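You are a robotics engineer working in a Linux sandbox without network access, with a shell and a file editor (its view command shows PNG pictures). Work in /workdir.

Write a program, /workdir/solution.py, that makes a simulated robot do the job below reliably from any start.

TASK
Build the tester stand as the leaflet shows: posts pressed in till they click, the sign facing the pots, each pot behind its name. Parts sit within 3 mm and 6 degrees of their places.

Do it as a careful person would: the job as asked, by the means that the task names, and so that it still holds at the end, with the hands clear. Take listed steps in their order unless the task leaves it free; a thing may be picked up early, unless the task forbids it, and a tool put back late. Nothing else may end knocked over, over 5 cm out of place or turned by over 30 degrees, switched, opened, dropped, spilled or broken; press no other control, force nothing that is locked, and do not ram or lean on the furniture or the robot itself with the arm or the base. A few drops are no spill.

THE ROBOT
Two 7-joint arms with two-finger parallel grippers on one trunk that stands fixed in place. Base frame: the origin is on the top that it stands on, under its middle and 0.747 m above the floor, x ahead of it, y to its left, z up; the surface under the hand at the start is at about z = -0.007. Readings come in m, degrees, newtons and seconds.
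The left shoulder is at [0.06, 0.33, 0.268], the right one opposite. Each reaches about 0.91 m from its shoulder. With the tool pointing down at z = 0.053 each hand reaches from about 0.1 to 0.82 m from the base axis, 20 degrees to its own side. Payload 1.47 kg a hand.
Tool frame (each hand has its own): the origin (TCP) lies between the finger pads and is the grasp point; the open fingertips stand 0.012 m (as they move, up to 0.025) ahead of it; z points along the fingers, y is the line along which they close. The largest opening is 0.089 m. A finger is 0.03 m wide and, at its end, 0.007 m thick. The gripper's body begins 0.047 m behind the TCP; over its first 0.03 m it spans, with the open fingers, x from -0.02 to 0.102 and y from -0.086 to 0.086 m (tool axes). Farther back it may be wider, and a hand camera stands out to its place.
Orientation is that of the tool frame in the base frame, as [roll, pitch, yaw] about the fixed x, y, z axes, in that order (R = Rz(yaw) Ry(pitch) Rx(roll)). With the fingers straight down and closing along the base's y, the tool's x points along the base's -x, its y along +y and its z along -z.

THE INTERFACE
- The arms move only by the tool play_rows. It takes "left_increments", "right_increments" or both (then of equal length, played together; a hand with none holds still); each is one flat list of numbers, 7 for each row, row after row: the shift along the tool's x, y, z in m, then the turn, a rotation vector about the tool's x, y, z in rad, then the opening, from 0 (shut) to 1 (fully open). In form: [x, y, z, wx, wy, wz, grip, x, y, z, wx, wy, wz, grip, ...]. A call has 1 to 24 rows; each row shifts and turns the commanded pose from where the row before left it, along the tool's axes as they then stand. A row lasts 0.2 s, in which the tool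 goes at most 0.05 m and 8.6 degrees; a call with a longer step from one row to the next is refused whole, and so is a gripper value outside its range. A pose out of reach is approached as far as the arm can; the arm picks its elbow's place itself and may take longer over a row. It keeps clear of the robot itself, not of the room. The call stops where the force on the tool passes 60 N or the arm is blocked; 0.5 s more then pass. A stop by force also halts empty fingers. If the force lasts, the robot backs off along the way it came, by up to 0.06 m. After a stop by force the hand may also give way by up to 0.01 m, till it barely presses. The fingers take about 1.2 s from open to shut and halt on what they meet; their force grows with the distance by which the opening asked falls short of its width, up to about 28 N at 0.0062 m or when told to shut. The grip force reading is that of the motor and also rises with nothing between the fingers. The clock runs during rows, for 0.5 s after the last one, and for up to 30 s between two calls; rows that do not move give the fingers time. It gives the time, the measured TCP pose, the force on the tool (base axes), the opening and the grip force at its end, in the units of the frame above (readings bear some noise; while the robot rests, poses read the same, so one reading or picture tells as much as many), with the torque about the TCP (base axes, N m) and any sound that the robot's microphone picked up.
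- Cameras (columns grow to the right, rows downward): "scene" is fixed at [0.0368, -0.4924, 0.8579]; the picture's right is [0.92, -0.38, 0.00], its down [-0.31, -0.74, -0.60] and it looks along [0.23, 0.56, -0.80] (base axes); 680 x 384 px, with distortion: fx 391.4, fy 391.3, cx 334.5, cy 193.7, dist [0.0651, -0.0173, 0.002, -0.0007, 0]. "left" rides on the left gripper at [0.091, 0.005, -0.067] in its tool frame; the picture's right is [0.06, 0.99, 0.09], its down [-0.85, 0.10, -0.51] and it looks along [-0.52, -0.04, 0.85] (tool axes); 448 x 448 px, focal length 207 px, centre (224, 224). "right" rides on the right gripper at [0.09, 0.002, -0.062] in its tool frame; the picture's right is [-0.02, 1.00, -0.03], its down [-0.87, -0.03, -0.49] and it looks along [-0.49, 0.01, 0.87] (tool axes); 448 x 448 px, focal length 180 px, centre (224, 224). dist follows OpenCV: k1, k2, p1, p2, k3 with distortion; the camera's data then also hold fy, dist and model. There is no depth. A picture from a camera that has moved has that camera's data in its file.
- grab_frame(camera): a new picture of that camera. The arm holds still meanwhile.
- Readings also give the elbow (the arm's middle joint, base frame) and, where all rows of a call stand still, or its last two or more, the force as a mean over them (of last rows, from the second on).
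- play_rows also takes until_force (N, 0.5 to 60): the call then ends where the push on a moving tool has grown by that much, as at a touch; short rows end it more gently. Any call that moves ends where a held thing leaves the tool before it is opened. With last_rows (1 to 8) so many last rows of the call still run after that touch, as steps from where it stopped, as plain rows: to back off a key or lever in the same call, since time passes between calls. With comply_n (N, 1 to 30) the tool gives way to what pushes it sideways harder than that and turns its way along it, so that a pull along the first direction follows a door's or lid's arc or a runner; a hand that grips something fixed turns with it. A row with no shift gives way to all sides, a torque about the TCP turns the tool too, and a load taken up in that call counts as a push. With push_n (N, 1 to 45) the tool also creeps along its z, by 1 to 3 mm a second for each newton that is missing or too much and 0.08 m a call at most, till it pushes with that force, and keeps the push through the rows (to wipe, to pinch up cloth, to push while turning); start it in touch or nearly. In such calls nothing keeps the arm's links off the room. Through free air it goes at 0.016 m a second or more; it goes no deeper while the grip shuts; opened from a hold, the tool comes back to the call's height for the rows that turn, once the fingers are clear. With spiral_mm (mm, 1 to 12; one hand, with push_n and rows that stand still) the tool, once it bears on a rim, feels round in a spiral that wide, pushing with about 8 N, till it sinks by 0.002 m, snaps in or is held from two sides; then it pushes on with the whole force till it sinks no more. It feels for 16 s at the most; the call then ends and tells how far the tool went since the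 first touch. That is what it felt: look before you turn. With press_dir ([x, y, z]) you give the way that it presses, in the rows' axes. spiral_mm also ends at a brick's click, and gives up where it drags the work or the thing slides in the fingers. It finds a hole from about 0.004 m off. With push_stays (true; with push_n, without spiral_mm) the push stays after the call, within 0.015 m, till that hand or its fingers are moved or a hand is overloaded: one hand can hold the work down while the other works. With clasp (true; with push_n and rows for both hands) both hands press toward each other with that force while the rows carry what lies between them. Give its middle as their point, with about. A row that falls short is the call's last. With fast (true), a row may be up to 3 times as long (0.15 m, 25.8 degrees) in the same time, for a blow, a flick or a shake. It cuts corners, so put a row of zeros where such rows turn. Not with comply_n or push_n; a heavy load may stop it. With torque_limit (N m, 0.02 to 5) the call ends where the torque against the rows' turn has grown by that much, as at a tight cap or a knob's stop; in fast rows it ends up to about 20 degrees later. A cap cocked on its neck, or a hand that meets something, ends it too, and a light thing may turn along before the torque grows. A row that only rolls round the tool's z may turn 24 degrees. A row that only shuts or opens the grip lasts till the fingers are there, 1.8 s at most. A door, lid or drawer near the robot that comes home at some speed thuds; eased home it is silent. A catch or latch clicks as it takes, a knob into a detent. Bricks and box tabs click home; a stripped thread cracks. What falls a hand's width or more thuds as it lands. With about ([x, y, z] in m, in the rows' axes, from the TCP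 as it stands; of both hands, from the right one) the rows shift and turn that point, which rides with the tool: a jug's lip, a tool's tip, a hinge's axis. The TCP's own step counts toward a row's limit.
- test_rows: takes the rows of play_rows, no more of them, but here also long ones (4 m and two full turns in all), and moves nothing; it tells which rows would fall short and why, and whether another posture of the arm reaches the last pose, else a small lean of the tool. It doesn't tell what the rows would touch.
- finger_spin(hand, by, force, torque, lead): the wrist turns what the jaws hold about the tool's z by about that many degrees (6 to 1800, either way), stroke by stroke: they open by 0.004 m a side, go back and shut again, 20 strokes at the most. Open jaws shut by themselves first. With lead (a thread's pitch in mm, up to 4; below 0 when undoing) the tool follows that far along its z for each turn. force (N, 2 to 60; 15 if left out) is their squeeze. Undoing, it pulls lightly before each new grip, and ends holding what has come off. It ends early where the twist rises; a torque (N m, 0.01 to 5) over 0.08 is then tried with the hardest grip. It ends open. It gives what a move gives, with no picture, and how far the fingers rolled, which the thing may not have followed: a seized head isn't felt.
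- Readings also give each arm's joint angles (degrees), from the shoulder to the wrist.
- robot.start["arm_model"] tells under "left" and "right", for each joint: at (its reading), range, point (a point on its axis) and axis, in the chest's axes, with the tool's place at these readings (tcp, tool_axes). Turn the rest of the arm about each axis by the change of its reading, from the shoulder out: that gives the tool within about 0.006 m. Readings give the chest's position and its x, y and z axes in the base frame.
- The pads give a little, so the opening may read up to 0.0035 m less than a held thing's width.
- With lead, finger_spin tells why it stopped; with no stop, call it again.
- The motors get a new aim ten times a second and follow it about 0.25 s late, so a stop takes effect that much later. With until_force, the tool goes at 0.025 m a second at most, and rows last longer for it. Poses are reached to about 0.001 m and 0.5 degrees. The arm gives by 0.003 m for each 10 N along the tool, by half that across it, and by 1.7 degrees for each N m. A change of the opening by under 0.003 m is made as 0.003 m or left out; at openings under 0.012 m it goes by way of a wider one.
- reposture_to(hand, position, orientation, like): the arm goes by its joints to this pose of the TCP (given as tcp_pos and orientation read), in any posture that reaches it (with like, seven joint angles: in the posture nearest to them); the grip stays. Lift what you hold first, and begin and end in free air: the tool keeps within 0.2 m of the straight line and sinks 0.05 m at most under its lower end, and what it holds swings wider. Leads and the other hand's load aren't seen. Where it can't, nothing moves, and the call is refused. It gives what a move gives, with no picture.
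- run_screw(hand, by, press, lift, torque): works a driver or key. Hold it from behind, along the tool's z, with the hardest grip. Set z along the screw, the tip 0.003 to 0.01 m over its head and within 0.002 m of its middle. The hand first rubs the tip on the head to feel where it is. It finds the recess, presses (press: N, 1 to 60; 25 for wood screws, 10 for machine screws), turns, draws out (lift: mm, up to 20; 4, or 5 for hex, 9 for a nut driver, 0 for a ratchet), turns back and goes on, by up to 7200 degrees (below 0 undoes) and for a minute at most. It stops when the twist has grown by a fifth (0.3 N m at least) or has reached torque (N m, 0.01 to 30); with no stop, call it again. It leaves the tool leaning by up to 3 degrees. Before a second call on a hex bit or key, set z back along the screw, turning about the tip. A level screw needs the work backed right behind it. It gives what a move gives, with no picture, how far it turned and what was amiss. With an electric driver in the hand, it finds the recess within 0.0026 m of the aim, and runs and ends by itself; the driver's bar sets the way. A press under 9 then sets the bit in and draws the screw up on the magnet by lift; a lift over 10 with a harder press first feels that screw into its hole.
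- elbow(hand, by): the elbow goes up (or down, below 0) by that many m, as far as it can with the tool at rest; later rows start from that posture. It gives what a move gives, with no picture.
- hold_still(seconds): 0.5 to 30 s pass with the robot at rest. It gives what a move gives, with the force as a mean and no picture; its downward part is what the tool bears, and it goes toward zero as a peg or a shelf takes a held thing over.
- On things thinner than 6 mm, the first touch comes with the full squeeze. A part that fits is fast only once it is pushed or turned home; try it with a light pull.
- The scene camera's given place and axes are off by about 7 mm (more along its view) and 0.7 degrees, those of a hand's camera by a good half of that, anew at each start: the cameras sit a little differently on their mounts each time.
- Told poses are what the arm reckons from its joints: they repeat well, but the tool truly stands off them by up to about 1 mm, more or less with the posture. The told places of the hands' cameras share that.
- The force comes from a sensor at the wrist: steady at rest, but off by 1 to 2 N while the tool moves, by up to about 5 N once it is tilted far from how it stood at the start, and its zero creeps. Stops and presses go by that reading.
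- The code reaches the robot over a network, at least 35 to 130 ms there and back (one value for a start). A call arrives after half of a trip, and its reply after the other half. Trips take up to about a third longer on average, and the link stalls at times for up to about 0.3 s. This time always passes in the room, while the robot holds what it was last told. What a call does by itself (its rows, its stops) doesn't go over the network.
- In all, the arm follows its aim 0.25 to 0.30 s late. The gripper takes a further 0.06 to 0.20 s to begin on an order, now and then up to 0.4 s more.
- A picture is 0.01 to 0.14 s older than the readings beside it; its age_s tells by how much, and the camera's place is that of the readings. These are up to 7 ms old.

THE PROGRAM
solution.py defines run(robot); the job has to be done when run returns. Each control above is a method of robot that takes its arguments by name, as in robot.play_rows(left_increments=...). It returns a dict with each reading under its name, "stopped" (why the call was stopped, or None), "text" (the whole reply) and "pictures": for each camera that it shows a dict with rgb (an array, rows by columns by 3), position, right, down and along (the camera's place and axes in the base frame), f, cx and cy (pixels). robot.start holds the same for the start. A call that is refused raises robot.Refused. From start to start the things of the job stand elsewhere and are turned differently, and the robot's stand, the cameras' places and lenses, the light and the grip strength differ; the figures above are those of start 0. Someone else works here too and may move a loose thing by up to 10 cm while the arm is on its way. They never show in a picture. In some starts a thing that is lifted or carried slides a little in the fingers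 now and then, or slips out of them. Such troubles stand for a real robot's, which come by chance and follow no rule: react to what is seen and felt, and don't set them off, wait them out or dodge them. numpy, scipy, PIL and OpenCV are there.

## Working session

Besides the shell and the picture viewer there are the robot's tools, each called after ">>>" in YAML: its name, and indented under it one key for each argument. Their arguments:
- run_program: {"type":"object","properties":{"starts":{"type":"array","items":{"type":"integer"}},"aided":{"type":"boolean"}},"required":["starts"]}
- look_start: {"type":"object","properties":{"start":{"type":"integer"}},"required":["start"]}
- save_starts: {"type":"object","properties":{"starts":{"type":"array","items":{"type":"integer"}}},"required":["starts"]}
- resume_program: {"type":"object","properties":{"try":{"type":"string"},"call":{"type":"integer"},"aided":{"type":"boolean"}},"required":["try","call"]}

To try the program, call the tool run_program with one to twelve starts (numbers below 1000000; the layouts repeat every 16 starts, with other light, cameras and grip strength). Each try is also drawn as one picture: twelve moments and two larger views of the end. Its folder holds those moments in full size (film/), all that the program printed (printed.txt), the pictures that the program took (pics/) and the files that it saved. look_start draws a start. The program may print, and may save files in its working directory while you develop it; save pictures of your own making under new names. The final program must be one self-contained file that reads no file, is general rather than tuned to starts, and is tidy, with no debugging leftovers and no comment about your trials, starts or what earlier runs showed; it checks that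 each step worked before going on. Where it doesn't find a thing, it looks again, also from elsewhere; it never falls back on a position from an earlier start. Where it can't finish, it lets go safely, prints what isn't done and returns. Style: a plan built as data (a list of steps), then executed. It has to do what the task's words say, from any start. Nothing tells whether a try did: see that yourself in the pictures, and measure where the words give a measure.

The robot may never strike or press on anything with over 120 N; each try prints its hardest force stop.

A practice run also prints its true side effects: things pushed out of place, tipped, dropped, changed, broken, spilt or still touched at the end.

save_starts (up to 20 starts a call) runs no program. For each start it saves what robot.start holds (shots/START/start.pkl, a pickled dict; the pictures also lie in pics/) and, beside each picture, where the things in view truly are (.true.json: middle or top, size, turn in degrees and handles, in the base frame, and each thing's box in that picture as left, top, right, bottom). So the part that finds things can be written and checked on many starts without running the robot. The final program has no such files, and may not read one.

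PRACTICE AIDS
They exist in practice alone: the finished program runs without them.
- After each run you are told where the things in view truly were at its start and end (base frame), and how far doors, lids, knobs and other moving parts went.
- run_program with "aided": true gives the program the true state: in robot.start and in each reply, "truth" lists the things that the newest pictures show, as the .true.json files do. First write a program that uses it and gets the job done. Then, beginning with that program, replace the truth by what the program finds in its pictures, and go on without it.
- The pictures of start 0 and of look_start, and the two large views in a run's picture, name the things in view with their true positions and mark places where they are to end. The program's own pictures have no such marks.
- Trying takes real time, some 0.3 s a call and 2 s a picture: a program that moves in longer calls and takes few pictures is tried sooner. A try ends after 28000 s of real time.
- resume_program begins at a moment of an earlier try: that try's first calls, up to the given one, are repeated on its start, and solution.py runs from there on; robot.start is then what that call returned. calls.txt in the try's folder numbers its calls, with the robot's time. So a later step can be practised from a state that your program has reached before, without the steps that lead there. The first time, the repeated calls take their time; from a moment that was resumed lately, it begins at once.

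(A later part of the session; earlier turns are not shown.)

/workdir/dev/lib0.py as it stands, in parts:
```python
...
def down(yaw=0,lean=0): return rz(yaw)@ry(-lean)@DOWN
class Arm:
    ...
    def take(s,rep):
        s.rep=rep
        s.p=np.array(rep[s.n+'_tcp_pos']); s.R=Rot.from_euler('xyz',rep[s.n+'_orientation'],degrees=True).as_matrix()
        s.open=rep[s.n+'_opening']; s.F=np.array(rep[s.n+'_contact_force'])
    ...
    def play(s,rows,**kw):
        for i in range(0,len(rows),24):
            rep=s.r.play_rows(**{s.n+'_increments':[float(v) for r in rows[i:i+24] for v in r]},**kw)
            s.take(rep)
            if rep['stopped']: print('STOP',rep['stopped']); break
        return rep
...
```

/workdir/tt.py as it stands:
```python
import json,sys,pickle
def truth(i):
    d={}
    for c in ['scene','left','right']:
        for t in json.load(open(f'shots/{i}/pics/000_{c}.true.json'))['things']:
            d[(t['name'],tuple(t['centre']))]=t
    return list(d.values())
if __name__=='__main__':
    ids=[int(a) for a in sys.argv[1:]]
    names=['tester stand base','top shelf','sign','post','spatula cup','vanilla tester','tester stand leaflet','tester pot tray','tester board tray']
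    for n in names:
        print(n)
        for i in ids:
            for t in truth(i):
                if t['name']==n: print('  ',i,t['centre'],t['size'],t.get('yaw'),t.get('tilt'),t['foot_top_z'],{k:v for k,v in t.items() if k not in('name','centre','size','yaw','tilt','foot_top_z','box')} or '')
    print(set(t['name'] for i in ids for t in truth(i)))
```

```bash
cd /workdir && python3 tt.py $(seq 16 35) | awk '/^tester stand base|^top shelf|^sign|^post/{p=1} /^spatula|^vanilla|^tester stand leaf|^tester pot|^tester board/{p=0} p'
```

```text
tester stand base
   16 [0.248, 0.017, 0.001] [0.236, 0.147, 0.017] -83.0 0 [-0.007, 0.01] 
   17 [0.26, 0.137, 0.0] [0.251, 0.157, 0.018] -83.0 0 [-0.009, 0.009] 
   18 [0.254, 0.149, 0.007] [0.262, 0.163, 0.019] -84.0 0 [-0.002, 0.017] 
   19 [0.262, 0.087, 0.001] [0.263, 0.164, 0.019] -88.0 0 [-0.008, 0.011] 
   20 [0.242, 0.142, 0.001] [0.267, 0.167, 0.019] -91.0 0 [-0.008, 0.011] 
   21 [0.213, 0.083, 0.005] [0.24, 0.15, 0.017] -93.0 0 [-0.004, 0.014] 
   22 [0.247, 0.059, 0.002] [0.234, 0.146, 0.017] -91.0 0 [-0.006, 0.01] 
   23 [0.273, 0.086, 0.002] [0.239, 0.149, 0.017] -94.0 0 [-0.007, 0.01] 
   24 [0.269, 0.101, 0.006] [0.252, 0.157, 0.018] -93.0 0 [-0.003, 0.015] 
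   25 [0.247, 0.076, 0.002] [0.242, 0.151, 0.017] -86.0 0 [-0.006, 0.011] 
   26 [0.234, 0.198, 0.0] [0.264, 0.165, 0.019] -85.0 0 [-0.009, 0.01] 
   27 [0.224, -0.025, 0.007] [0.252, 0.157, 0.018] -89.0 0 [-0.002, 0.016] 
   28 [0.284, -0.008, 0.0] [0.233, 0.145, 0.017] -93.0 0 [-0.009, 0.008] 
   29 [0.266, -0.01, 0.002] [0.239, 0.149, 0.017] -96.0 0 [-0.006, 0.011] 
   30 [0.266, 0.014, 0.001] [0.239, 0.149, 0.017] -86.0 0 [-0.007, 0.01] 
   31 [0.242, -0.034, 0.0] [0.265, 0.165, 0.019] -88.0 0 [-0.01, 0.009] 
   32 [0.248, 0.017, 0.001] [0.236, 0.147, 0.017] -83.0 0 [-0.007, 0.01] 
   33 [0.26, 0.137, 0.0] [0.251, 0.157, 0.018] -83.0 0 [-0.009, 0.009] 
   34 [0.254, 0.149, 0.007] [0.262, 0.163, 0.019] -84.0 0 [-0.002, 0.017] 
   35 [0.262, 0.087, 0.001] [0.263, 0.164, 0.019] -88.0 0 [-0.008, 0.011] 
top shelf
   16 [0.23, 0.391, 0.014] [0.217, 0.049, 0.011] -102.0 6 [-0.003, 0.032] 
   18 [0.153, 0.509, 0.016] [0.241, 0.054, 0.013] 14.0 6 [-0.002, 0.034] 
   19 [0.184, 0.444, 0.01] [0.242, 0.055, 0.013] 178.0 0 [0.003, 0.016] 
   20 [0.184, 0.501, 0.013] [0.246, 0.056, 0.013] -163.0 6 [0.0, 0.026] 
   21 [0.199, 0.371, 0.018] [0.221, 0.05, 0.012] -93.0 0 [0.013, 0.024] 
   22 [0.226, 0.347, 0.015] [0.215, 0.049, 0.011] -91.0 0 [0.01, 0.021] 
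   23 [0.241, 0.44, 0.014] [0.22, 0.05, 0.011] -150.0 7 [-0.002, 0.03] 
   24 [0.223, 0.44, 0.014] [0.232, 0.052, 0.012] 155.0 0 [0.008, 0.02] 
   25 [0.216, 0.446, 0.016] [0.222, 0.05, 0.012] -86.0 0 [0.01, 0.022] 
   26 [0.157, 0.533, 0.014] [0.243, 0.055, 0.013] -34.0 7 [-0.004, 0.031] 
   27 [0.211, 0.341, 0.021] [0.231, 0.052, 0.012] 110.0 6 [0.003, 0.039] 
   28 [0.268, 0.36, 0.013] [0.214, 0.048, 0.011] 103.0 0 [0.007, 0.018] 
   29 [0.27, 0.278, 0.015] [0.219, 0.05, 0.011] -96.0 0 [0.01, 0.021] 
   30 [0.217, 0.299, 0.015] [0.22, 0.05, 0.011] -86.0 0 [0.009, 0.021] 
   31 [0.198, 0.251, 0.015] [0.244, 0.055, 0.013] -88.0 0 [0.008, 0.021] 
   32 [0.23, 0.391, 0.014] [0.217, 0.049, 0.011] -102.0 6 [-0.003, 0.032] 
   33 [0.145, 0.48, 0.013] [0.231, 0.052, 0.012] -169.0 8 [-0.009, 0.035] 
   34 [0.152, 0.509, 0.016] [0.241, 0.054, 0.013] 14.0 6 [-0.002, 0.034] 
   35 [0.184, 0.444, 0.01] [0.242, 0.055, 0.013] 178.0 0 [0.003, 0.016] 
sign
   16 [0.315, 0.327, 0.036] [0.113, 0.005, 0.073] 95.0 0 [-0.001, 0.073] 
   17 [0.307, 0.431, 0.037] [0.121, 0.005, 0.078] 97.0 0 [-0.002, 0.077] 
   18 [0.319, 0.501, 0.046] [0.126, 0.005, 0.082] 98.0 0 [0.005, 0.087] 
   19 [0.357, 0.415, 0.04] [0.126, 0.005, 0.082] 92.0 0 [-0.001, 0.081] 
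   20 [0.336, 0.459, 0.041] [0.128, 0.005, 0.083] 90.0 0 [-0.001, 0.082] 
   21 [0.305, 0.366, 0.04] [0.115, 0.005, 0.075] 87.0 0 [0.003, 0.078] 
   22 [0.329, 0.344, 0.037] [0.112, 0.005, 0.073] 89.0 0 [0.0, 0.073] 
   23 [0.39, 0.368, 0.035] [0.115, 0.005, 0.075] 84.0 0 [-0.002, 0.072] 
   24 [0.383, 0.392, 0.043] [0.121, 0.005, 0.079] 85.0 0 [0.004, 0.083] 
   25 [0.317, 0.388, 0.038] [0.116, 0.005, 0.075] 94.0 0 [0.0, 0.076] 
   26 [0.29, 0.491, 0.039] [0.127, 0.005, 0.082] 95.0 0 [-0.002, 0.08] 
   27 [0.31, 0.289, 0.044] [0.121, 0.005, 0.078] 95.0 0 [0.005, 0.083] 
   28 [0.391, 0.283, 0.034] [0.112, 0.005, 0.073] 86.0 0 [-0.002, 0.07] 
   29 [0.375, 0.266, 0.037] [0.114, 0.005, 0.074] -96.0 0 [0.0, 0.075] 
   30 [0.322, 0.306, 0.037] [0.115, 0.005, 0.075] 94.0 0 [0.0, 0.074] 
   31 [0.337, 0.239, 0.038] [0.127, 0.005, 0.083] 86.0 2 [-0.005, 0.081] 
   32 [0.315, 0.327, 0.036] [0.113, 0.005, 0.073] 95.0 0 [-0.001, 0.073] 
   33 [0.307, 0.431, 0.037] [0.121, 0.005, 0.078] 97.0 0 [-0.002, 0.077] 
   34 [0.319, 0.501, 0.046] [0.126, 0.005, 0.082] 98.0 0 [0.005, 0.087] 
   35 [0.357, 0.415, 0.04] [0.126, 0.005, 0.082] 92.0 0 [-0.001, 0.081] 
post
   16 [0.36, -0.171, 0.036] [0.021, 0.021, 0.068] -82.0 0 [0.002, 0.07] 
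   16 [0.344, -0.223, 0.031] [0.021, 0.021, 0.068] 10.0 0 [-0.002, 0.065] 
   17 [0.343, -0.053, 0.007] [0.022, 0.022, 0.072] -117.0 90 [-0.004, 0.018] 
   17 [0.378, -0.115, 0.037] [0.022, 0.022, 0.072] -84.0 0 [0.001, 0.074] 
   18 [0.367, -0.044, 0.046] [0.023, 0.023, 0.075] -88.0 0 [0.008, 0.084] 
   18 [0.369, -0.112, 0.046] [0.023, 0.023, 0.075] -85.0 0 [0.008, 0.084] 
   19 [0.354, -0.12, 0.04] [0.023, 0.023, 0.076] -88.0 0 [0.002, 0.078] 
   19 [0.326, -0.201, 0.009] [0.023, 0.023, 0.076] -158.0 90 [-0.003, 0.02] 
   20 [0.33, -0.066, 0.041] [0.024, 0.024, 0.077] -93.0 0 [0.002, 0.079] 
   20 [0.326, -0.135, 0.041] [0.024, 0.024, 0.077] -93.0 0 [0.002, 0.079] 
   21 [0.281, -0.129, 0.036] [0.021, 0.021, 0.069] -157.0 0 [0.001, 0.07] 
   21 [0.274, -0.167, 0.04] [0.021, 0.021, 0.069] -21.0 0 [0.006, 0.075] 
   22 [0.328, -0.156, 0.037] [0.021, 0.021, 0.067] -180.0 0 [0.003, 0.07] 
   22 [0.327, -0.217, 0.037] [0.021, 0.021, 0.067] -90.0 0 [0.003, 0.07] 
   23 [0.334, -0.107, 0.032] [0.021, 0.021, 0.069] -120.0 0 [-0.002, 0.067] 
   23 [0.381, -0.17, 0.01] [0.021, 0.021, 0.069] -177.0 95 [-0.006, 0.026] 
   24 [0.351, -0.107, 0.043] [0.022, 0.022, 0.073] 27.0 0 [0.007, 0.079] 
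   24 [0.347, -0.172, 0.043] [0.022, 0.022, 0.073] -93.0 0 [0.007, 0.079] 
   25 [0.357, -0.139, 0.033] [0.021, 0.021, 0.07] 112.0 0 [-0.002, 0.068] 
   25 [0.363, -0.173, 0.038] [0.021, 0.021, 0.07] -67.0 0 [0.003, 0.073] 
   26 [0.349, -0.018, 0.008] [0.023, 0.023, 0.076] 105.0 90 [-0.004, 0.019] 
   26 [0.352, -0.058, 0.039] [0.023, 0.023, 0.076] -80.0 0 [0.001, 0.077] 
   27 [0.317, -0.23, 0.044] [0.022, 0.022, 0.072] -87.0 0 [0.008, 0.08] 
   27 [0.32, -0.296, 0.044] [0.022, 0.022, 0.072] 133.0 0 [0.008, 0.08] 
   28 [0.334, -0.219, 0.029] [0.02, 0.02, 0.067] -56.0 0 [-0.004, 0.063] 
   28 [0.377, -0.246, 0.01] [0.02, 0.02, 0.067] 134.0 99 [-0.006, 0.025] 
   29 [0.325, -0.224, 0.037] [0.021, 0.021, 0.069] 151.0 0 [0.003, 0.072] 
   29 [0.318, -0.285, 0.037] [0.021, 0.021, 0.069] -96.0 0 [0.003, 0.072] 
   30 [0.362, -0.189, 0.037] [0.021, 0.021, 0.069] -84.0 0 [0.002, 0.071] 
   30 [0.369, -0.251, 0.037] [0.021, 0.021, 0.069] -84.0 0 [0.002, 0.071] 
   31 [0.342, -0.229, 0.039] [0.023, 0.023, 0.076] 111.0 0 [0.001, 0.077] 
   31 [0.348, -0.298, 0.039] [0.023, 0.023, 0.076] -85.0 0 [0.001, 0.077] 
   32 [0.36, -0.171, 0.036] [0.021, 0.021, 0.068] -82.0 0 [0.002, 0.07] 
   32 [0.344, -0.223, 0.031] [0.021, 0.021, 0.068] 10.0 0 [-0.002, 0.065] 
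   33 [0.343, -0.053, 0.007] [0.022, 0.022, 0.072] -117.0 90 [-0.004, 0.018] 
   33 [0.378, -0.115, 0.037] [0.022, 0.022, 0.072] -84.0 0 [0.001, 0.074] 
   34 [0.367, -0.044, 0.046] [0.023, 0.023, 0.075] -88.0 0 [0.008, 0.084] 
   34 [0.369, -0.112, 0.046] [0.023, 0.023, 0.075] -85.0 0 [0.008, 0.084] 
   35 [0.354, -0.12, 0.04] [0.023, 0.023, 0.076] -88.0 0 [0.002, 0.078] 
   35 [0.326, -0.201, 0.009] [0.023, 0.023, 0.076] -158.0 90 [-0.003, 0.02] 
```

View /workdir/runs/003_start13/pics/000_scene.png

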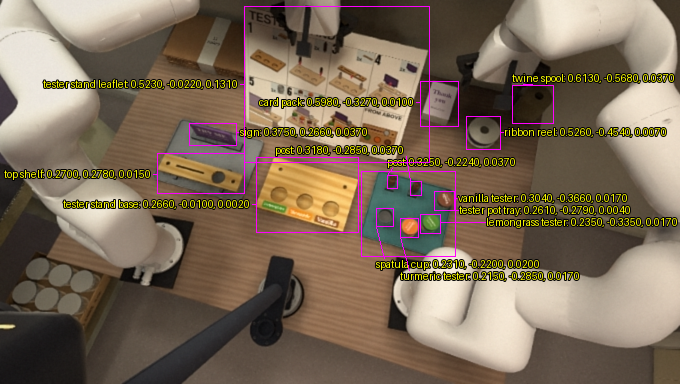

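```bash
cd /workdir && python3 -c "
import pickle,numpy as np
from scipy.spatial.transform import Rotation as Rot
np.set_printoptions(precision=3,suppress=True,linewidth=200)
for i in range(0,36):
    s=pickle.load(open(f'shots/{i}/start.pkl','rb'))
    o=[]
    for h in ('left','right'):
        p=s['pictures'][h]; R=Rot.from_euler('xyz',s[h+'_orientation'],degrees=True).as_matrix()
        o+=[R.T@(p['position']-s[h+'_tcp_pos']),np.round(R.T@p['along'],2),p['f'],p.get('model','')]
    if i<18: print(i,*o,s['arm_model']['left']['point'][0],s['left_tcp_pos'][2],s['left_joint angles'][6],s['right_joint angles'][6],s['pictures']['scene'].get('model'))
    else: print(i,o[2],o[3],o[6],o[7],s['pictures']['left']['rgb'].shape,s['pictures']['scene'].get('model'),end='; ')
"
cat > dev/e2.py <<'E'
def run(robot):
    L=Arm(robot,'left'); Rr=Arm(robot,'right')
    # track commanded pose
    p,R=L.p.copy(),L.R.copy()
    def go(q,Q,extra=0):
        nonlocal p,R
        rows=L.rows([(q,Q)],p=p,R=R)+[[0]*6+[1]]*extra
        rep=L.play(rows); p,R=np.array(q,float),Q
        print(rep['t'],np.round((L.p-p)*1000,1),np.round(np.degrees(Rot.from_matrix(L.R@R.T).as_rotvec()),2),rep['left_joint angles'])
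    go([0.3,0.1,0.27],down())
    go([0.3,0.1,0.27],down())
    go([0.3,0.1,0.15],down())
    go([0.3,0.1,0.15],down(),5)
    for i in range(1,6): go([0.3+0.0003*i,0.1,0.15],down())
    for i in range(1,5): go([0.3015,0.1,0.15],down(0.15*i))
    go([0.3,0.3,0.2],down(-30))
    go([0.28,0.1,0.2],down(30))
    go([0.28,0.1,0.2],down(0))
    print(robot.test_rows(left_increments=[0,0,0,0,0,1.57,1]))
    print(robot.test_rows(left_increments=[0,0,0,0,0,-1.57,1,0,0,0,0,0,-3.14,1]))
    print(robot.test_rows(left_increments=[0,0.38,0,0,0,0,1,0.135,0,0,0,0,0,1,0,0,0.18,0,0,0,1]))
E
cat dev/lib0.py dev/e2.py > solution.py
```

```text
0 [ 0.091  0.003 -0.066] [-0.52 -0.04  0.85] 207.3  [ 0.089  0.002 -0.063] [-0.49  0.01  0.87] 179.8  [0.06, 0.33, 0.0] 0.2701 -150.3 -147.8 radial
1 [ 0.087 -0.007 -0.06 ] [-0.52  0.04  0.85] 176.1  [ 0.087  0.006 -0.063] [-0.56  0.01  0.83] 178.2  [0.06, 0.33, 0.0] 0.3414 -151.1 -151.4 radial
2 [ 0.087  0.003 -0.062] [-0.52 -0.01  0.85] 204.8  [ 0.093  0.005 -0.063] [-0.53  0.07  0.84] 206.5  [0.06, 0.33, 0.0] 0.3181 150.9 -139.7 radial
3 [ 0.086  0.004 -0.062] [-0.46 -0.04  0.89] 211.0  [ 0.088  0.006 -0.066] [-0.46 -0.05  0.89] 220.6  [0.06, 0.33, 0.0] 0.3094 -141.1 -145.5 radial
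4 [ 0.09   0.003 -0.063] [-0.57 -0.07  0.82] 181.1  [ 0.088 -0.006 -0.067] [-0.44 -0.07  0.9 ] 200.2  [0.06, 0.33, 0.0] 0.3226 -154.2 -140.2 radial
5 [ 0.084 -0.004 -0.06 ] [-0.58 -0.06  0.82] 198.2  [ 0.086  0.003 -0.068] [-0.48  0.02  0.88] 184.0  [0.06, 0.33, 0.0] 0.2798 -143.5 -147.1 radial
6 [ 0.091  0.004 -0.062] [-0.58  0.07  0.81] 192.0  [ 0.093  0.002 -0.064] [-0.59  0.05  0.81] 214.0  [0.06, 0.33, 0.0] 0.3295 -139.9 -137.1 radial
7 [ 0.09  -0.003 -0.065] [-0.46  0.06  0.89] 181.2  [ 0.094 -0.003 -0.065] [-0.49 -0.03  0.87] 196.9  [0.06, 0.33, 0.0] 0.3035 -153.0 -138.4 radial
8 [ 0.089  0.002 -0.064] [-0.53 -0.01  0.85] 216.6  [ 0.091  0.004 -0.066] [-0.55 -0.01  0.84] 214.4  [0.06, 0.33, 0.0] 0.2541 -141.6 -150.6 radial
9 [ 0.089 -0.004 -0.06 ] [-0.55 -0.05  0.83] 203.5  [ 0.087 -0.004 -0.063] [-0.45 -0.04  0.89] 187.2  [0.06, 0.33, 0.0] 0.3 -142.7 -146.1 radial
10 [ 0.085 -0.004 -0.062] [-0.49 -0.05  0.87] 190.5  [ 0.092  0.006 -0.066] [-0.48  0.03  0.88] 202.6  [0.06, 0.33, 0.0] 0.2768 139.3 -139.1 radial
11 [ 0.088 -0.002 -0.065] [-0.58  0.03  0.81] 204.5  [ 0.089  0.001 -0.065] [-0.53 -0.02  0.85] 201.5  [0.06, 0.33, 0.0] 0.278 -142.4 150.6 radial
12 [ 0.092 -0.002 -0.062] [-0.53 -0.03  0.85] 183.1  [ 0.089 -0.003 -0.062] [-0.53 -0.04  0.84] 186.5  [0.06, 0.33, 0.0] 0.2664 -151.7 -142.9 radial
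13 [ 0.092  0.002 -0.06 ] [-0.58  0.05  0.81] 190.9  [ 0.084  0.005 -0.064] [-0.58 -0.    0.81] 221.4  [0.06, 0.33, 0.0] 0.3138 -139.6 -153.3 radial
14 [ 0.088  0.002 -0.065] [-0.44 -0.04  0.9 ] 205.7  [ 0.088 -0.    -0.065] [-0.5   0.05  0.87] 198.7  [0.06, 0.33, 0.0] 0.2366 -141.5 -145.5 radial
15 [ 0.095  0.005 -0.065] [-0.47  0.05  0.88] 206.9  [ 0.086  0.001 -0.064] [-0.54 -0.05  0.84] 221.2  [0.06, 0.33, 0.0] 0.2824 -139.1 150.5 radial
16 [ 0.086 -0.007 -0.061] [-0.55 -0.02  0.83] 176.6  [ 0.085 -0.003 -0.061] [-0.58  0.02  0.82] 199.8  [0.06, 0.33, 0.0] 0.2868 -141.3 -145.7 radial
17 [ 0.089  0.    -0.064] [-0.57  0.04  0.82] 194.6  [ 0.093 -0.001 -0.068] [-0.47 -0.01  0.88] 202.0  [0.06, 0.33, 0.0] 0.311 164.2 -140.0 radial
18 178.7  192.1  (448, 448, 3) radial; 19 213.0  177.6  (448, 448, 3) radial; 20 206.4  188.4  (448, 448, 3) radial; 21 177.5  179.2  (448, 448, 3) radial; 22 189.1  178.6  (448, 448, 3) radial; 23 213.5  183.9  (448, 448, 3) radial; 24 207.0  219.9  (448, 448, 3) radial; 25 181.3  190.7  (448, 448, 3) radial; 26 175.1  188.1  (448, 448, 3) radial; 27 181.5  204.4  (448, 448, 3) radial; 28 191.9  195.1  (448, 448, 3) radial; 29 175.5  219.2  (448, 448, 3) radial; 30 203.4  194.9  (448, 448, 3) radial; 31 182.0  218.2  (448, 448, 3) radial; 32 220.3  190.9  (448, 448, 3) radial; 33 207.1  174.9  (448, 448, 3) radial; 34 180.7  192.8  (448, 448, 3) radial; 35 220.9  188.1  (448, 448, 3) radial; 
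```

>>> run_program:
  starts: [0]
  aided: true

```text
start 0: the program ran to its end; ended at 19 s after 19 calls; force stops 0; side effects: none; picture: runs/005_start0/film.png
truly, at the start (base frame, m): top shelf middle [0.23, 0.391, 0.014], turned -102.0 degrees; sign middle [0.315, 0.327, 0.036], turned 95.0 degrees; spatula cup middle [0.274, -0.172, 0.019], turned 69.0 degrees; lemongrass tester middle [0.366, -0.281, 0.016], turned 27.0 degrees; turmeric tester middle [0.285, -0.299, 0.016], turned -152.0 degrees; vanilla tester middle [0.255, -0.235, 0.016], turned 177.0 degrees; post middle [0.36, -0.171, 0.036], turned -82.0 degrees; post middle [0.344, -0.223, 0.031], turned 10.0 degrees; tester stand leaflet middle [0.531, 0.034, 0.127], turned -81.0 degrees; tester pot tray middle [0.313, -0.239, 0.003], turned -82.0 degrees; card pack middle [0.655, -0.231, 0.008], turned -90.0 degrees; ribbon reel middle [0.665, -0.345, 0.008], turned -74.0 degrees; tester stand base middle [0.248, 0.017, 0.001], turned -83.0 degrees; twine spool middle [0.659, -0.453, 0.039], turned -118.0 degrees; tester board tray middle [0.259, 0.322, 0.002], turned -85.0 degrees; face cloth middle [0.619, -0.192, 0.653], its own corners [[0.516, -0.222, 0.637], [0.622, -0.26, 0.637], [0.738, -0.171, 0.686], [0.573, -0.091, 0.638]], 35% lying open
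truly, at the end (base frame, m): top shelf middle [0.23, 0.391, 0.014], turned -102.0 degrees; sign middle [0.315, 0.327, 0.036], turned 95.0 degrees; spatula cup middle [0.274, -0.172, 0.019], turned 69.0 degrees; lemongrass tester middle [0.366, -0.281, 0.016], turned 27.0 degrees; turmeric tester middle [0.285, -0.299, 0.016], turned -152.0 degrees; vanilla tester middle [0.255, -0.235, 0.016], turned 177.0 degrees; post middle [0.36, -0.171, 0.036], turned -82.0 degrees; post middle [0.344, -0.223, 0.031], turned 10.0 degrees; tester stand base middle [0.248, 0.017, 0.001], turned -83.0 degrees; tester stand leaflet middle [0.531, 0.034, 0.127], turned -81.0 degrees; tester pot tray middle [0.313, -0.239, 0.003], turned -82.0 degrees; tester board tray middle [0.259, 0.322, 0.002], turned -85.0 degrees; card pack middle [0.655, -0.231, 0.008], turned -90.0 degrees; ribbon reel middle [0.665, -0.345, 0.008], turned -74.0 degrees; twine spool middle [0.659, -0.453, 0.039], turned -118.0 degrees; face cloth middle [0.619, -0.192, 0.653], its own corners [[0.516, -0.222, 0.637], [0.622, -0.26, 0.637], [0.738, -0.171, 0.686], [0.573, -0.091, 0.638]], 35% lying open
', 'centre': [0.23, 0.391, 0.014], 'size': [0.217, 0.049, 0.011], 'yaw': -102.0, 'tilt': 6, 'foot_top_z': [-0.003, 0.032]}, {'name': 'sign', 'centre': [0.315, 0.327, 0.036], 'size': [0.113, 0.005, 0.073], 'yaw': 95.0, 'tilt': 0, 'foot_top_z': [-0.001, 0.073]}, {'name': 'spatula cup', 'centre': [0.274, -0.172, 0.019], 'size': [0.041, 0.041, 0.042], 'yaw': 69.0, 'tilt': 0, 'foot_top_z': [-0.002, 0.04]}, {'name': 'lemongrass tester', 'centre': [0.366, -0.281, 0.016], 'size': [0.041, 0.041, 0.038], 'yaw': 27.0, 'tilt': 0, 'foot_top_z': [-0.002, 0.035]}, {'name': 'turmeric tester', 'centre': [0.285, -0.299, 0.016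], 'size': [0.041, 0.041, 0.038], 'yaw': -152.0, 'tilt': 0, 'foot_top_z': [-0.002, 0.035]}, {'name': 'vanilla tester', 'centre': [0.255, -0.235, 0.016], 'size': [0.041, 0.041, 0.038], 'yaw': 177.0, 'tilt': 0, 'foot_top_z': [-0.002, 0.035]}, {'name': 'post', 'centre': [0.36, -0.171, 0.036], 'size': [0.021, 0.021, 0.068], 'yaw': -82.0, 'tilt': 0, 'foot_top_z': [0.002, 0.07]}, {'name': 'post', 'centre': [0.344, -0.223, 0.031], 'size': [0.021, 0.021, 0.068], 'yaw': 10.0, 'tilt': 0, 'foot_top_z': [-0.002, 0.065]}, {'name': 'tester stand base', 'centre': [0.248, 0.017, 0.001], 'size': [0.236, 0.147, 0.017], 'yaw': -83.0, 'tilt': 0, 'foot_top_z': [-0.007, 0.01]}, {'name': 'tester stand leaflet', 'centre': [0.531, 0.034, 0.127], 'size': [0.425, 0.195, 0.269], 'yaw': -81.0, 'tilt': 0, 'foot_top_z': [-0.007, 0.262]}, {'name': 'tester pot tray', 'centre': [0.313, -0.239, 0.003], 'size': [0.207, 0.188, 0.02], 'yaw': -82.0, 'tilt': 0, 'foot_top_z': [-0.007, 0.013]}, {'name': 'tester board tray', 'centre': [0.259, 0.322, 0.002], 'size': [0.245, 0.188, 0.018], 'yaw': -85.0, 'tilt': 0, 'foot_top_z': [-0.007, 0.011]}, {'name': 'card pack', 'centre': [0.655, -0.231, 0.008], 'size': [0.078, 0.112, 0.03], 'yaw': -90.0, 'tilt': 0, 'foot_top_z': [-0.007, 0.023]}, {'name': 'ribbon reel', 'centre': [0.665, -0.345, 0.008], 'size': [0.095, 0.095, 0.029], 'yaw': -74.0, 'tilt': 0, 'foot_top_z': [-0.007, 0.022]}, {'name': 'twine spool', 'centre': [0.659, -0.453, 0.039], 'size': [0.071, 0.071, 0.093], 'yaw': -118.0, 'tilt': 0, 'foot_top_z': [-0.007, 0.086]}, {'name': 'face cloth', 'centre': [0.619, -0.192, 0.653], 'corners': [[0.717, -0.109, 0.67], [0.573, -0.091, 0.638], [0.538, -0.282, 0.647], [0.738, -0.171, 0.686]], 'top_z': 0.689, 'own_corners': [[0.516, -0.222, 0.637], [0.622, -0.26, 0.637], [0.738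, -0.171, 0.686], [0.573, -0.091, 0.638]], 'lies_open': 0.35}], 'pictures': {}}
```

```bash
cd /workdir && cat runs/$(ls runs | tail -1)/printed.txt | cut -c1-900
```

```text
1.6 [-0.1 -0.3 -0.4] [-0.  -0.1 -0. ] [30.5, -29.0, 11.1, 136.7, 5.6, 71.9, -141.4]
2.4 [ 0.1 -0.3 -0.3] [-0.  -0.   0.1] [30.5, -28.9, 11.0, 136.6, 5.6, 71.9, -141.5]
3.9 [-0.4 -0.4 -0.1] [ 0.1  0.1 -0. ] [31.4, -21.1, 12.5, 151.1, 5.8, 49.8, -140.8]
5.7 [-0.2 -0.2  0.2] [-0.  -0.   0.1] [31.4, -21.2, 12.4, 151.2, 5.8, 49.7, -140.8]
6.6 [ 0.4 -0.5  0.2] [-0.  -0.   0.1] [31.3, -21.0, 12.4, 151.0, 5.8, 49.7, -140.8]
7.4 [ 0.  -0.5  0.2] [-0.  -0.   0.1] [31.3, -21.0, 12.4, 151.0, 5.8, 49.6, -140.8]
8.3 [-0.3 -0.5  0.2] [-0.  -0.   0.1] [31.3, -21.0, 12.4, 151.0, 5.8, 49.6, -140.8]
9.1 [-0.6 -0.5  0.2] [-0.  -0.   0.1] [31.3, -21.0, 12.4, 151.0, 5.8, 49.6, -140.8]
10.0 [0.4 0.1 0.3] [-0.  -0.   0.1] [31.2, -20.8, 12.3, 150.9, 5.7, 49.6, -140.9]
10.8 [0.3 0.  0.2] [-0.   -0.   -0.05] [31.2, -20.9, 12.3, 150.9, 5.7, 49.6, -140.9]
11.7 [0.3 0.  0.2] [-0.  -0.  -0.2] [31.2, -20.9, 12.3, 150.9, 5.7, 49.6, -140.9]
12.5 [0.3 0.  0.2] [-0.   -0.   -0.35] [31.2, -20.9, 12.3, 150.9, 5.7, 49.6, -140.9]
13.4 [0.3 0.  0.2] [-0. -0. -0.] [31.1, -20.9, 12.4, 150.9, 5.7, 49.6, -140.5]
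15.2 [ 0.1  0.1 -0.5] [-0.58 -0.01 -0.2 ] [46.8, -57.2, -33.8, 158.2, -28.3, 75.6, -175.8]
17.5 [-0.7 -0.9 -0.6] [0.12 0.19 0.2 ] [55.7, -28.5, -8.6, 148.2, -4.7, 60.3, -99.3]
18.9 [ 0.1 -0.6  0.2] [ 0.   0.1 -0.2] [61.3, -29.1, -13.8, 148.1, -7.6, 60.5, -127.3]
{'stopped': None, 'text': 'every row is in reach', 'every row is in reach': '', 'truth': [{'name': 'top shelf', 'centre': [0.23, 0.391, 0.014], 'size': [0.217, 0.049, 0.011], 'yaw': -102.0, 'tilt': 6, 'foot_top_z': [-0.003, 0.032]}, {'name': 'sign', 'centre': [0.315, 0.327, 0.036], 'size': [0.113, 0.005, 0.073], 'yaw': 95.0, 'tilt': 0, 'foot_top_z': [-0.001, 0.073]}, {'name': 'spatula cup', 'centre': [0.274, -0.172, 0.019], 'size': [0.041, 0.041, 0.042], 'yaw': 69.0, 'tilt': 0, 'foot_top_z': [-0.002, 0.04]}, {'name': 'lemongrass tester', 'centre': [0.366, -0.281, 0.016], 'size': [0.041, 0.041, 0.038], 'yaw': 27.0, 'tilt': 0, 'foot_top_z': [-0.002, 0.035]}, {'name': 'turmeric tester', 'centre': [0.285, -0.299, 0.016], 'size': [0.041, 0.041, 0.038], 'yaw': -152.0, 'tilt': 0, 'foot_top_z': [-0.002, 0.035]}, {'name': 'vanilla tester', 'centre': [0.255, -0.235, 0.016], 'size': [0.041, 0.041, 
{'stopped': None, 'text': 'every row is in reach', 'every row is in reach': '', 'truth': [{'name': 'top shelf', 'centre': [0.23, 0.391, 0.014], 'size': [0.217, 0.049, 0.011], 'yaw': -102.0, 'tilt': 6, 'foot_top_z': [-0.003, 0.032]}, {'name': 'sign', 'centre': [0.315, 0.327, 0.036], 'size': [0.113, 0.005, 0.073], 'yaw': 95.0, 'tilt': 0, 'foot_top_z': [-0.001, 0.073]}, {'name': 'spatula cup', 'centre': [0.274, -0.172, 0.019], 'size': [0.041, 0.041, 0.042], 'yaw': 69.0, 'tilt': 0, 'foot_top_z': [-0.002, 0.04]}, {'name': 'lemongrass tester', 'centre': [0.366, -0.281, 0.016], 'size': [0.041, 0.041, 0.038], 'yaw': 27.0, 'tilt': 0, 'foot_top_z':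 [-0.002, 0.035]}, {'name': 'turmeric tester', 'centre': [0.285, -0.299, 0.016], 'size': [0.041, 0.041, 0.038], 'yaw': -152.0, 'tilt': 0, 'foot_top_z': [-0.002, 0.035]}, {'name': 'vanilla tester', 'centre': [0.255, -0.235, 0.016], 'size': [0.041, 0.041, 
{'stopped': None, 'text': 'left hand would fall short: row 3 (row 3: joint 2, 7 at its end (1 is at the shoulder); short by 0.125 m and 0.0 degrees; another posture of the arm reaches the last pose)', 'left hand would fall short': 'row 3 (row 3: joint 2, 7 at its end (1 is at the shoulder); short by 0.125 m and 0.0 degrees; another posture of the arm reaches the last pose)', 'truth': [{'name': 'top shelf', 'centre': [0.23, 0.391, 0.014], 'size': [0.217, 0.049, 0.011], 'yaw': -102.0, 'tilt': 6, 'foot_top_z': [-0.003, 0.032]}, {'name': 'sign', 'centre': [0.315, 0.327, 0.036], 'size': [0.113, 0.005, 0.073], 'yaw': 95.0, 'tilt': 0, 'foot_top_z': [-0.001, 0.073]}, {'name': 'spatula cup', 'centre': [0.274, -0.172, 0.019], 'size': [0.041, 0.041, 0.042], 'yaw': 69.0, 'tilt': 0, 'foot_top_z': [-0.002, 0.04]}, {'name': 'lemongrass tester', 'centre': [0.366, -0.281, 0.016], 'size': [0.041, 0.041, 0
```

```bash
cd /workdir && cat > dev/e3.py <<'E'
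def run(robot):
    L=Arm(robot,'left'); Rr=Arm(robot,'right')
    S=np.array([0.06,0.33,0])
    L.go([0.33,0.15,0.27],down())
    L.go([0.33,0.2,0.25],down(45))
    for phi in (30,60,90,135,180,225,270,300,330):
        L.go([0.36,0.33,0.22],down(phi))
        rep=robot.reposture_to(hand='left',position=list(L.p),orientation=L.rep['left_orientation'],like=[0,-40,0,150,0,70,phi-180]); L.take(rep)
        print(rep['t'],rep['left_joint angles'])
        for r in (0.12,0.14,0.16,0.18,0.2):
            rows=L.rows([(S+[r,0,0.14],None),(S+[r,0,0.08],None),(S+[r,0,0.02],None)],step=1,turn=170)
            t=robot.test_rows(left_increments=[float(v) for x in rows for v in x])['text']
            print('  ',phi,r,t.replace('left hand would fall short: ','').replace('(1 is at the shoulder)','').replace('of the arm reaches the last pose','')[:230])
    print(' '*2000)
E
cat dev/lib0.py dev/e3.py > solution.py
```

```text
(no output)
```

>>> run_program:
  starts: [0]

```text
start 0: the program ran to its end; ended at 31 s after 65 calls; force stops 0; side effects: none; picture: runs/006_start0/film.png
truly, at the start (base frame, m): top shelf middle [0.23, 0.391, 0.014], turned -102.0 degrees; sign middle [0.315, 0.327, 0.036], turned 95.0 degrees; spatula cup middle [0.274, -0.172, 0.019], turned 69.0 degrees; lemongrass tester middle [0.366, -0.281, 0.016], turned 27.0 degrees; turmeric tester middle [0.285, -0.299, 0.016], turned -152.0 degrees; vanilla tester middle [0.255, -0.235, 0.016], turned 177.0 degrees; post middle [0.36, -0.171, 0.036], turned -82.0 degrees; post middle [0.344, -0.223, 0.031], turned 10.0 degrees; tester stand leaflet middle [0.531, 0.034, 0.127], turned -81.0 degrees; tester pot tray middle [0.313, -0.239, 0.003], turned -82.0 degrees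; card pack middle [0.655, -0.231, 0.008], turned -90.0 degrees; ribbon reel middle [0.665, -0.345, 0.008], turned -74.0 degrees; tester stand base middle [0.248, 0.017, 0.001], turned -83.0 degrees; twine spool middle [0.659, -0.453, 0.039], turned -118.0 degrees; tester board tray middle [0.259, 0.322, 0.002], turned -85.0 degrees; face cloth middle [0.619, -0.192, 0.653], its own corners [[0.516, -0.222, 0.637], [0.622, -0.26, 0.637], [0.738, -0.171, 0.686], [0.573, -0.091, 0.638]], 35% lying open
truly, at the end (base frame, m): top shelf middle [0.23, 0.391, 0.014], turned -102.0 degrees; sign middle [0.315, 0.327, 0.036], turned 95.0 degrees; spatula cup middle [0.274, -0.172, 0.019], turned 69.0 degrees; lemongrass tester middle [0.366, -0.281, 0.016], turned 27.0 degrees; turmeric tester middle [0.285, -0.299, 0.016], turned -152.0 degrees; vanilla tester middle [0.255, -0.235, 0.016], turned 177.0 degrees; post middle [0.36, -0.171, 0.036], turned -82.0 degrees; post middle [0.344, -0.223, 0.031], turned 10.0 degrees; tester board tray middle [0.259, 0.322, 0.002], turned -85.0 degrees; mailer bundle middle [0.534, 0.461, 0.017], turned -88.0 degrees; tester pot tray middle [0.313, -0.239, 0.003], turned -82.0 degrees; card pack middle [0.655, -0.231, 0.008], turned -90.0 degrees; ribbon reel middle [0.665, -0.345, 0.008], turned -74.0 degrees; twine spool middle [0.659, -0.453, 0.039], turned -118.0 degrees; tester stand leaflet middle [0.531, 0.034, 0.127], turned -81.0 degrees; tester stand base middle [0.248, 0.017, 0.001], turned -83.0 degrees
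rees; no clear posture reaches the last pose from here; it does with the tool turned by [-4.0, 14.0, 0.0] degrees about the base axes)
   330 0.16 row 2, 3 (row 2: the arm would meet the robot's body; short by 0.039 m and 0.0 degrees; no clear posture reaches the last pose from here; it does with the tool turned by [-13.0, 7.0, 0.0] degrees about the base axes)
   330 0.18 row 3 (row 3: joint 4, 7 at its end ; short by 0.061 m and 0.0 degrees; another posture )
   330 0.2 every row is in reach
```

```bash
cd /workdir && cat runs/$(ls runs | tail -1)/printed.txt | cut -c1-260
```

```text
left t 1.4 at [0.3296 0.1503 0.2693] err mm [-0.4  0.3 -0.7] ang [-0.1 -0.1  0.1] F [-0.7 -0.4 -0.3] open 0.0887 [26.6, -30.5, 5.9, 138.2, 3.1, 72.0, -149.2]
left t 3.4 at [0.3303 0.1998 0.2507] err mm [ 0.3 -0.2  0.7] ang [-0.21  0.07 -0.2 ] F [ 0.  -0.2 -0.2] open 0.0887 [15.6, -35.3, 8.2, 144.3, 5.2, 70.8, -114.5]
left t 5.0 at [0.3598 0.3307 0.2208] err mm [-0.2  0.7  0.8] ang [ 0.14 -0.04  0.1 ] F [-0.1 -0.4 -0.2] open 0.0887 [10.0, -34.3, -8.8, 148.6, -5.6, 65.5, -144.9]
5.9 [3.9, -34.0, -3.3, 148.6, -2.3, 65.3, -147.9]
   30 0.12 row 1, 2, 3 (row 1: the arm would meet the robot's body; short by 0.025 m and 0.0 degrees; no clear posture reaches the last pose from here; it does with the tool turned by [8.0, 29.0, 0.0] degrees about the base axes)
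   30 0.14 row 1, 2, 3 (row 1: the arm would meet the robot's body; short by 0.011 m and 0.0 degrees; no clear posture reaches the last pose from here; it does with the tool turned by [-8.0, 13.0, 0.0] degrees about the base axes)
   30 0.16 row 3 (row 3: joint 2, 4 at its end ; short by 0.048 m and 0.0 degrees; no clear posture reaches the last pose from here; it does with the tool turned by [-8.0, 13.0, 0.0] degrees about the base axes)
   30 0.18 every row is in reach
   30 0.2 every row is in reach
left t 7.8 at [0.36   0.3304 0.2197] err mm [ 0.   0.4 -0.3] ang [-0.04  0.14  0.2 ] F [ 0.1 -0.2 -0.1] open 0.0887 [-1.8, -33.7, 1.6, 148.6, 0.9, 65.2, -120.8]
8.9 [6.0, -33.8, -5.3, 148.6, -3.3, 65.3, -117.1]
   60 0.12 row 1, 2, 3 (row 1: the arm would meet the robot's body; short by 0.014 m and 0.0 degrees; no clear posture reaches the last pose from here)
   60 0.14 row 2, 3 (row 2: joint 2, 4 at its end ; short by 0.018 m and 0.0 degrees; no clear posture reaches the last pose from here; it does with the tool turned by [-4.0, 14.0, 0.0] degrees about the base axes)
   60 0.16 row 3 (row 3: joint 2, 4 at its end ; short by 0.046 m and 0.0 degrees; another posture )
   60 0.18 every row is in reach
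   60 0.2 every row is in reach
left t 10.8 at [0.3599 0.3301 0.2196] err mm [-0.1  0.1 -0.4] ang [-0.1  0.2  0.5] F [ 0.1  0.2 -0.1] open 0.0887 [-0.1, -33.7, 0.0, 148.6, 0.1, 65.2, -89.6]
11.7 [-5.3, -33.8, 4.5, 148.6, 2.9, 65.3, -92.4]
   90 0.12 row 1, 2, 3 (row 1: the arm would meet the robot's body; short by 0.034 m and 0.0 degrees; no clear posture reaches the last pose from here)
   90 0.14 row 1, 2, 3 (row 1: the arm would meet the robot's body; short by 0.015 m and 0.0 degrees; no clear posture reaches the last pose from here; it does with the tool turned by [0.0, 30.0, 0.0] degrees about the base axes)
   90 0.16 row 3 (row 3: joint 2, 4 at its end ; short by 0.046 m and 0.0 degrees; no clear posture reaches the last pose from here; it does with the tool turned by [-11.0, 11.0, 0.0] degrees about the base axes)
   90 0.18 every row is in reach
   90 0.2 every row is in reach
left t 14.0 at [0.36   0.33   0.2206] err mm [0.  0.  0.6] ang [-0.07  0.07  0.2 ] F [ 0.  -0.2 -0.2] open 0.0887 [-13.9, -34.6, 12.1, 148.5, 7.7, 65.8, -51.9]
15.3 [5.2, -33.8, -4.7, 148.6, -2.7, 65.3, -42.6]
   135 0.12 row 2, 3 (row 2: joint 2, 4 at its end ; short by 0.041 m and 0.0 degrees; no clear posture reaches the last pose from here; it does with the tool turned by [21.0, 21.0, 0.0] degrees about the base axes)
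   135 0.14 row 2, 3 (row 2: joint 2, 4 at its end ; short by 0.018 m and 0.0 degrees; another posture )
   135 0.16 row 3 (row 3: joint 2, 4 at its end ; short by 0.047 m and 0.0 degrees; another posture )
   135 0.18 every row is in reach
   135 0.2 every row is in reach
left t 17.6 at [0.3601 0.3303 0.2203] err mm [0.1 0.3 0.3] ang [ 0.  -0.1  0.1] F [-0.1 -0.3 -0.1] open 0.0887 [-4.5, -33.9, 3.9, 148.7, 2.4, 65.1, -2.2]
18.4 [-4.5, -33.9, 3.9, 148.7, 2.4, 65.1, -2.1]
   180 0.12 row 1, 2, 3 (row 1: the arm would meet the robot's body; short by 0.008 m and 0.0 degrees; no clear posture reaches the last pose from here; it does with the tool turned by [-11.0, 11.0, 0.0] degrees about the base axes)
   180 0.14 row 2, 3 (row 2: joint 2, 4 at its end ; short by 0.02 m and 0.0 degrees; another posture )
   180 0.16 row 3 (row 3: joint 2, 4 at its end ; short by 0.048 m and 0.0 degrees; another posture )
   180 0.18 every row is in reach
   180 0.2 every row is in reach
left t 20.7 at [0.36   0.3304 0.2207] err mm [0.  0.4 0.7] ang [-0. -0.  0.] F [-0.2 -0.2  0. ] open 0.0887 [-14.0, -34.6, 12.2, 148.5, 7.5, 65.7, 38.0]
21.8 [-5.2, -33.9, 4.5, 148.6, 2.8, 65.2, 42.2]
   225 0.12 row 1, 2, 3 (row 1: the arm would meet the robot's body; short by 0.006 m and 0.0 degrees; no clear posture reaches the last pose from here)
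   225 0.14 row 2, 3 (row 2: joint 2, 4 at its end ; short by 0.019 m and 0.0 degrees; another posture )
   225 0.16 row 3 (row 3: joint 2, 4 at its end ; short by 0.047 m and 0.0 degrees; another posture )
   225 0.18 every row is in reach
   225 0.2 every row is in reach
left t 24.1 at [0.3596 0.33   0.2202] err mm [-0.4  0.   0.2] ang [ 0.  -0.   0.3] F [ 0.  -0.4 -0.5] open 0.0887 [-13.8, -34.7, 12.1, 148.6, 7.5, 65.7, 83.5]
25.1 [-5.0, -33.9, 4.4, 148.7, 2.7, 65.2, 87.7]
   270 0.12 row 1, 2, 3 (row 1: the arm would meet the robot's body; short by 0.034 m and 0.0 degrees; no clear posture reaches the last pose from here)
   270 0.14 row 1, 2, 3 (row 1: the arm would meet the robot's body; short by 0.015 m and 0.0 degrees; no clear posture reaches the last pose from here; it does with the tool turned by [0.0, 30.0, 0.0] degrees about the base axes)
   270 0.16 row 3 (row 3: joint 2, 4 at its end ; short by 0.047 m and 0.0 degrees; no clear posture reaches the last pose from here; it does with the tool turned by [0.0, 15.0, 0.0] degrees about the base axes)
   270 0.18 every row is in reach
   270 0.2 every row is in reach
left t 27.0 at [0.3603 0.3294 0.221 ] err mm [ 0.3 -0.6  1. ] ang [-0.05  0.09  0.4 ] F [ 0.4 -0.1  0.1] open 0.0887 [-11.9, -34.3, 10.5, 148.4, 6.5, 65.7, 114.5]
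28.0 [-1.8, -33.7, 1.7, 148.5, 1.0, 65.3, 119.4]
   300 0.12 row 1, 2, 3 (row 1: the arm would meet the robot's body; short by 0.011 m and 0.0 degrees; no clear posture reaches the last pose from here)
   300 0.14 row 2, 3 (row 2: joint 2, 4 at its end ; short by 0.018 m and 0.0 degrees; no clear posture reaches the last pose from here; it does with the tool turned by [-8.0, 13.0, 0.0] degrees about the base axes)
   300 0.16 row 3 (row 3: joint 2, 4 at its end ; short by 0.046 m and 0.0 degrees; another posture )
   300 0.18 every row is in reach
   300 0.2 every row is in reach
left t 29.9 at [0.3602 0.3298 0.2205] err mm [ 0.2 -0.2  0.5] ang [-0.09  0.05  0.4 ] F [-0.3 -0.6 -0.2] open 0.0887 [-8.9, -34.0, 7.8, 148.5, 4.9, 65.4, 145.9]
30.9 [-4.8, -33.8, 4.2, 148.5, 2.7, 65.3, 147.8]
   330 0.12 row 1, 2, 3 (row 1: the arm would meet the robot's body; short by 0.042 m and 0.0 degrees; no clear posture reaches the last pose from here; it does with the tool turned by [-26.0, 15.0, 0.0] degrees about the base axes)
   330 0.14 row 1, 2, 3 (row 1: the arm would meet the robot's body; short by 0.007 m and 0.0 degrees; no clear posture reaches the last pose from here; it does with the tool turned by [-4.0, 14.0, 0.0] degrees about the base axes)
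   330 0.16 row 2, 3 (row 2: the arm would meet the robot's body; short by 0.039 m and 0.0 degrees; no clear posture reaches the last pose from here; it does with the tool turned by [-13.0, 7.0, 0.0] degrees about the base axes)
   330 0.18 row 3 (row 3: joint 4, 7 at its end ; short by 0.061 m and 0.0 degrees; another posture )
   330 0.2 every row is in reach
                                                                                                                                                                                                                                                                    
```

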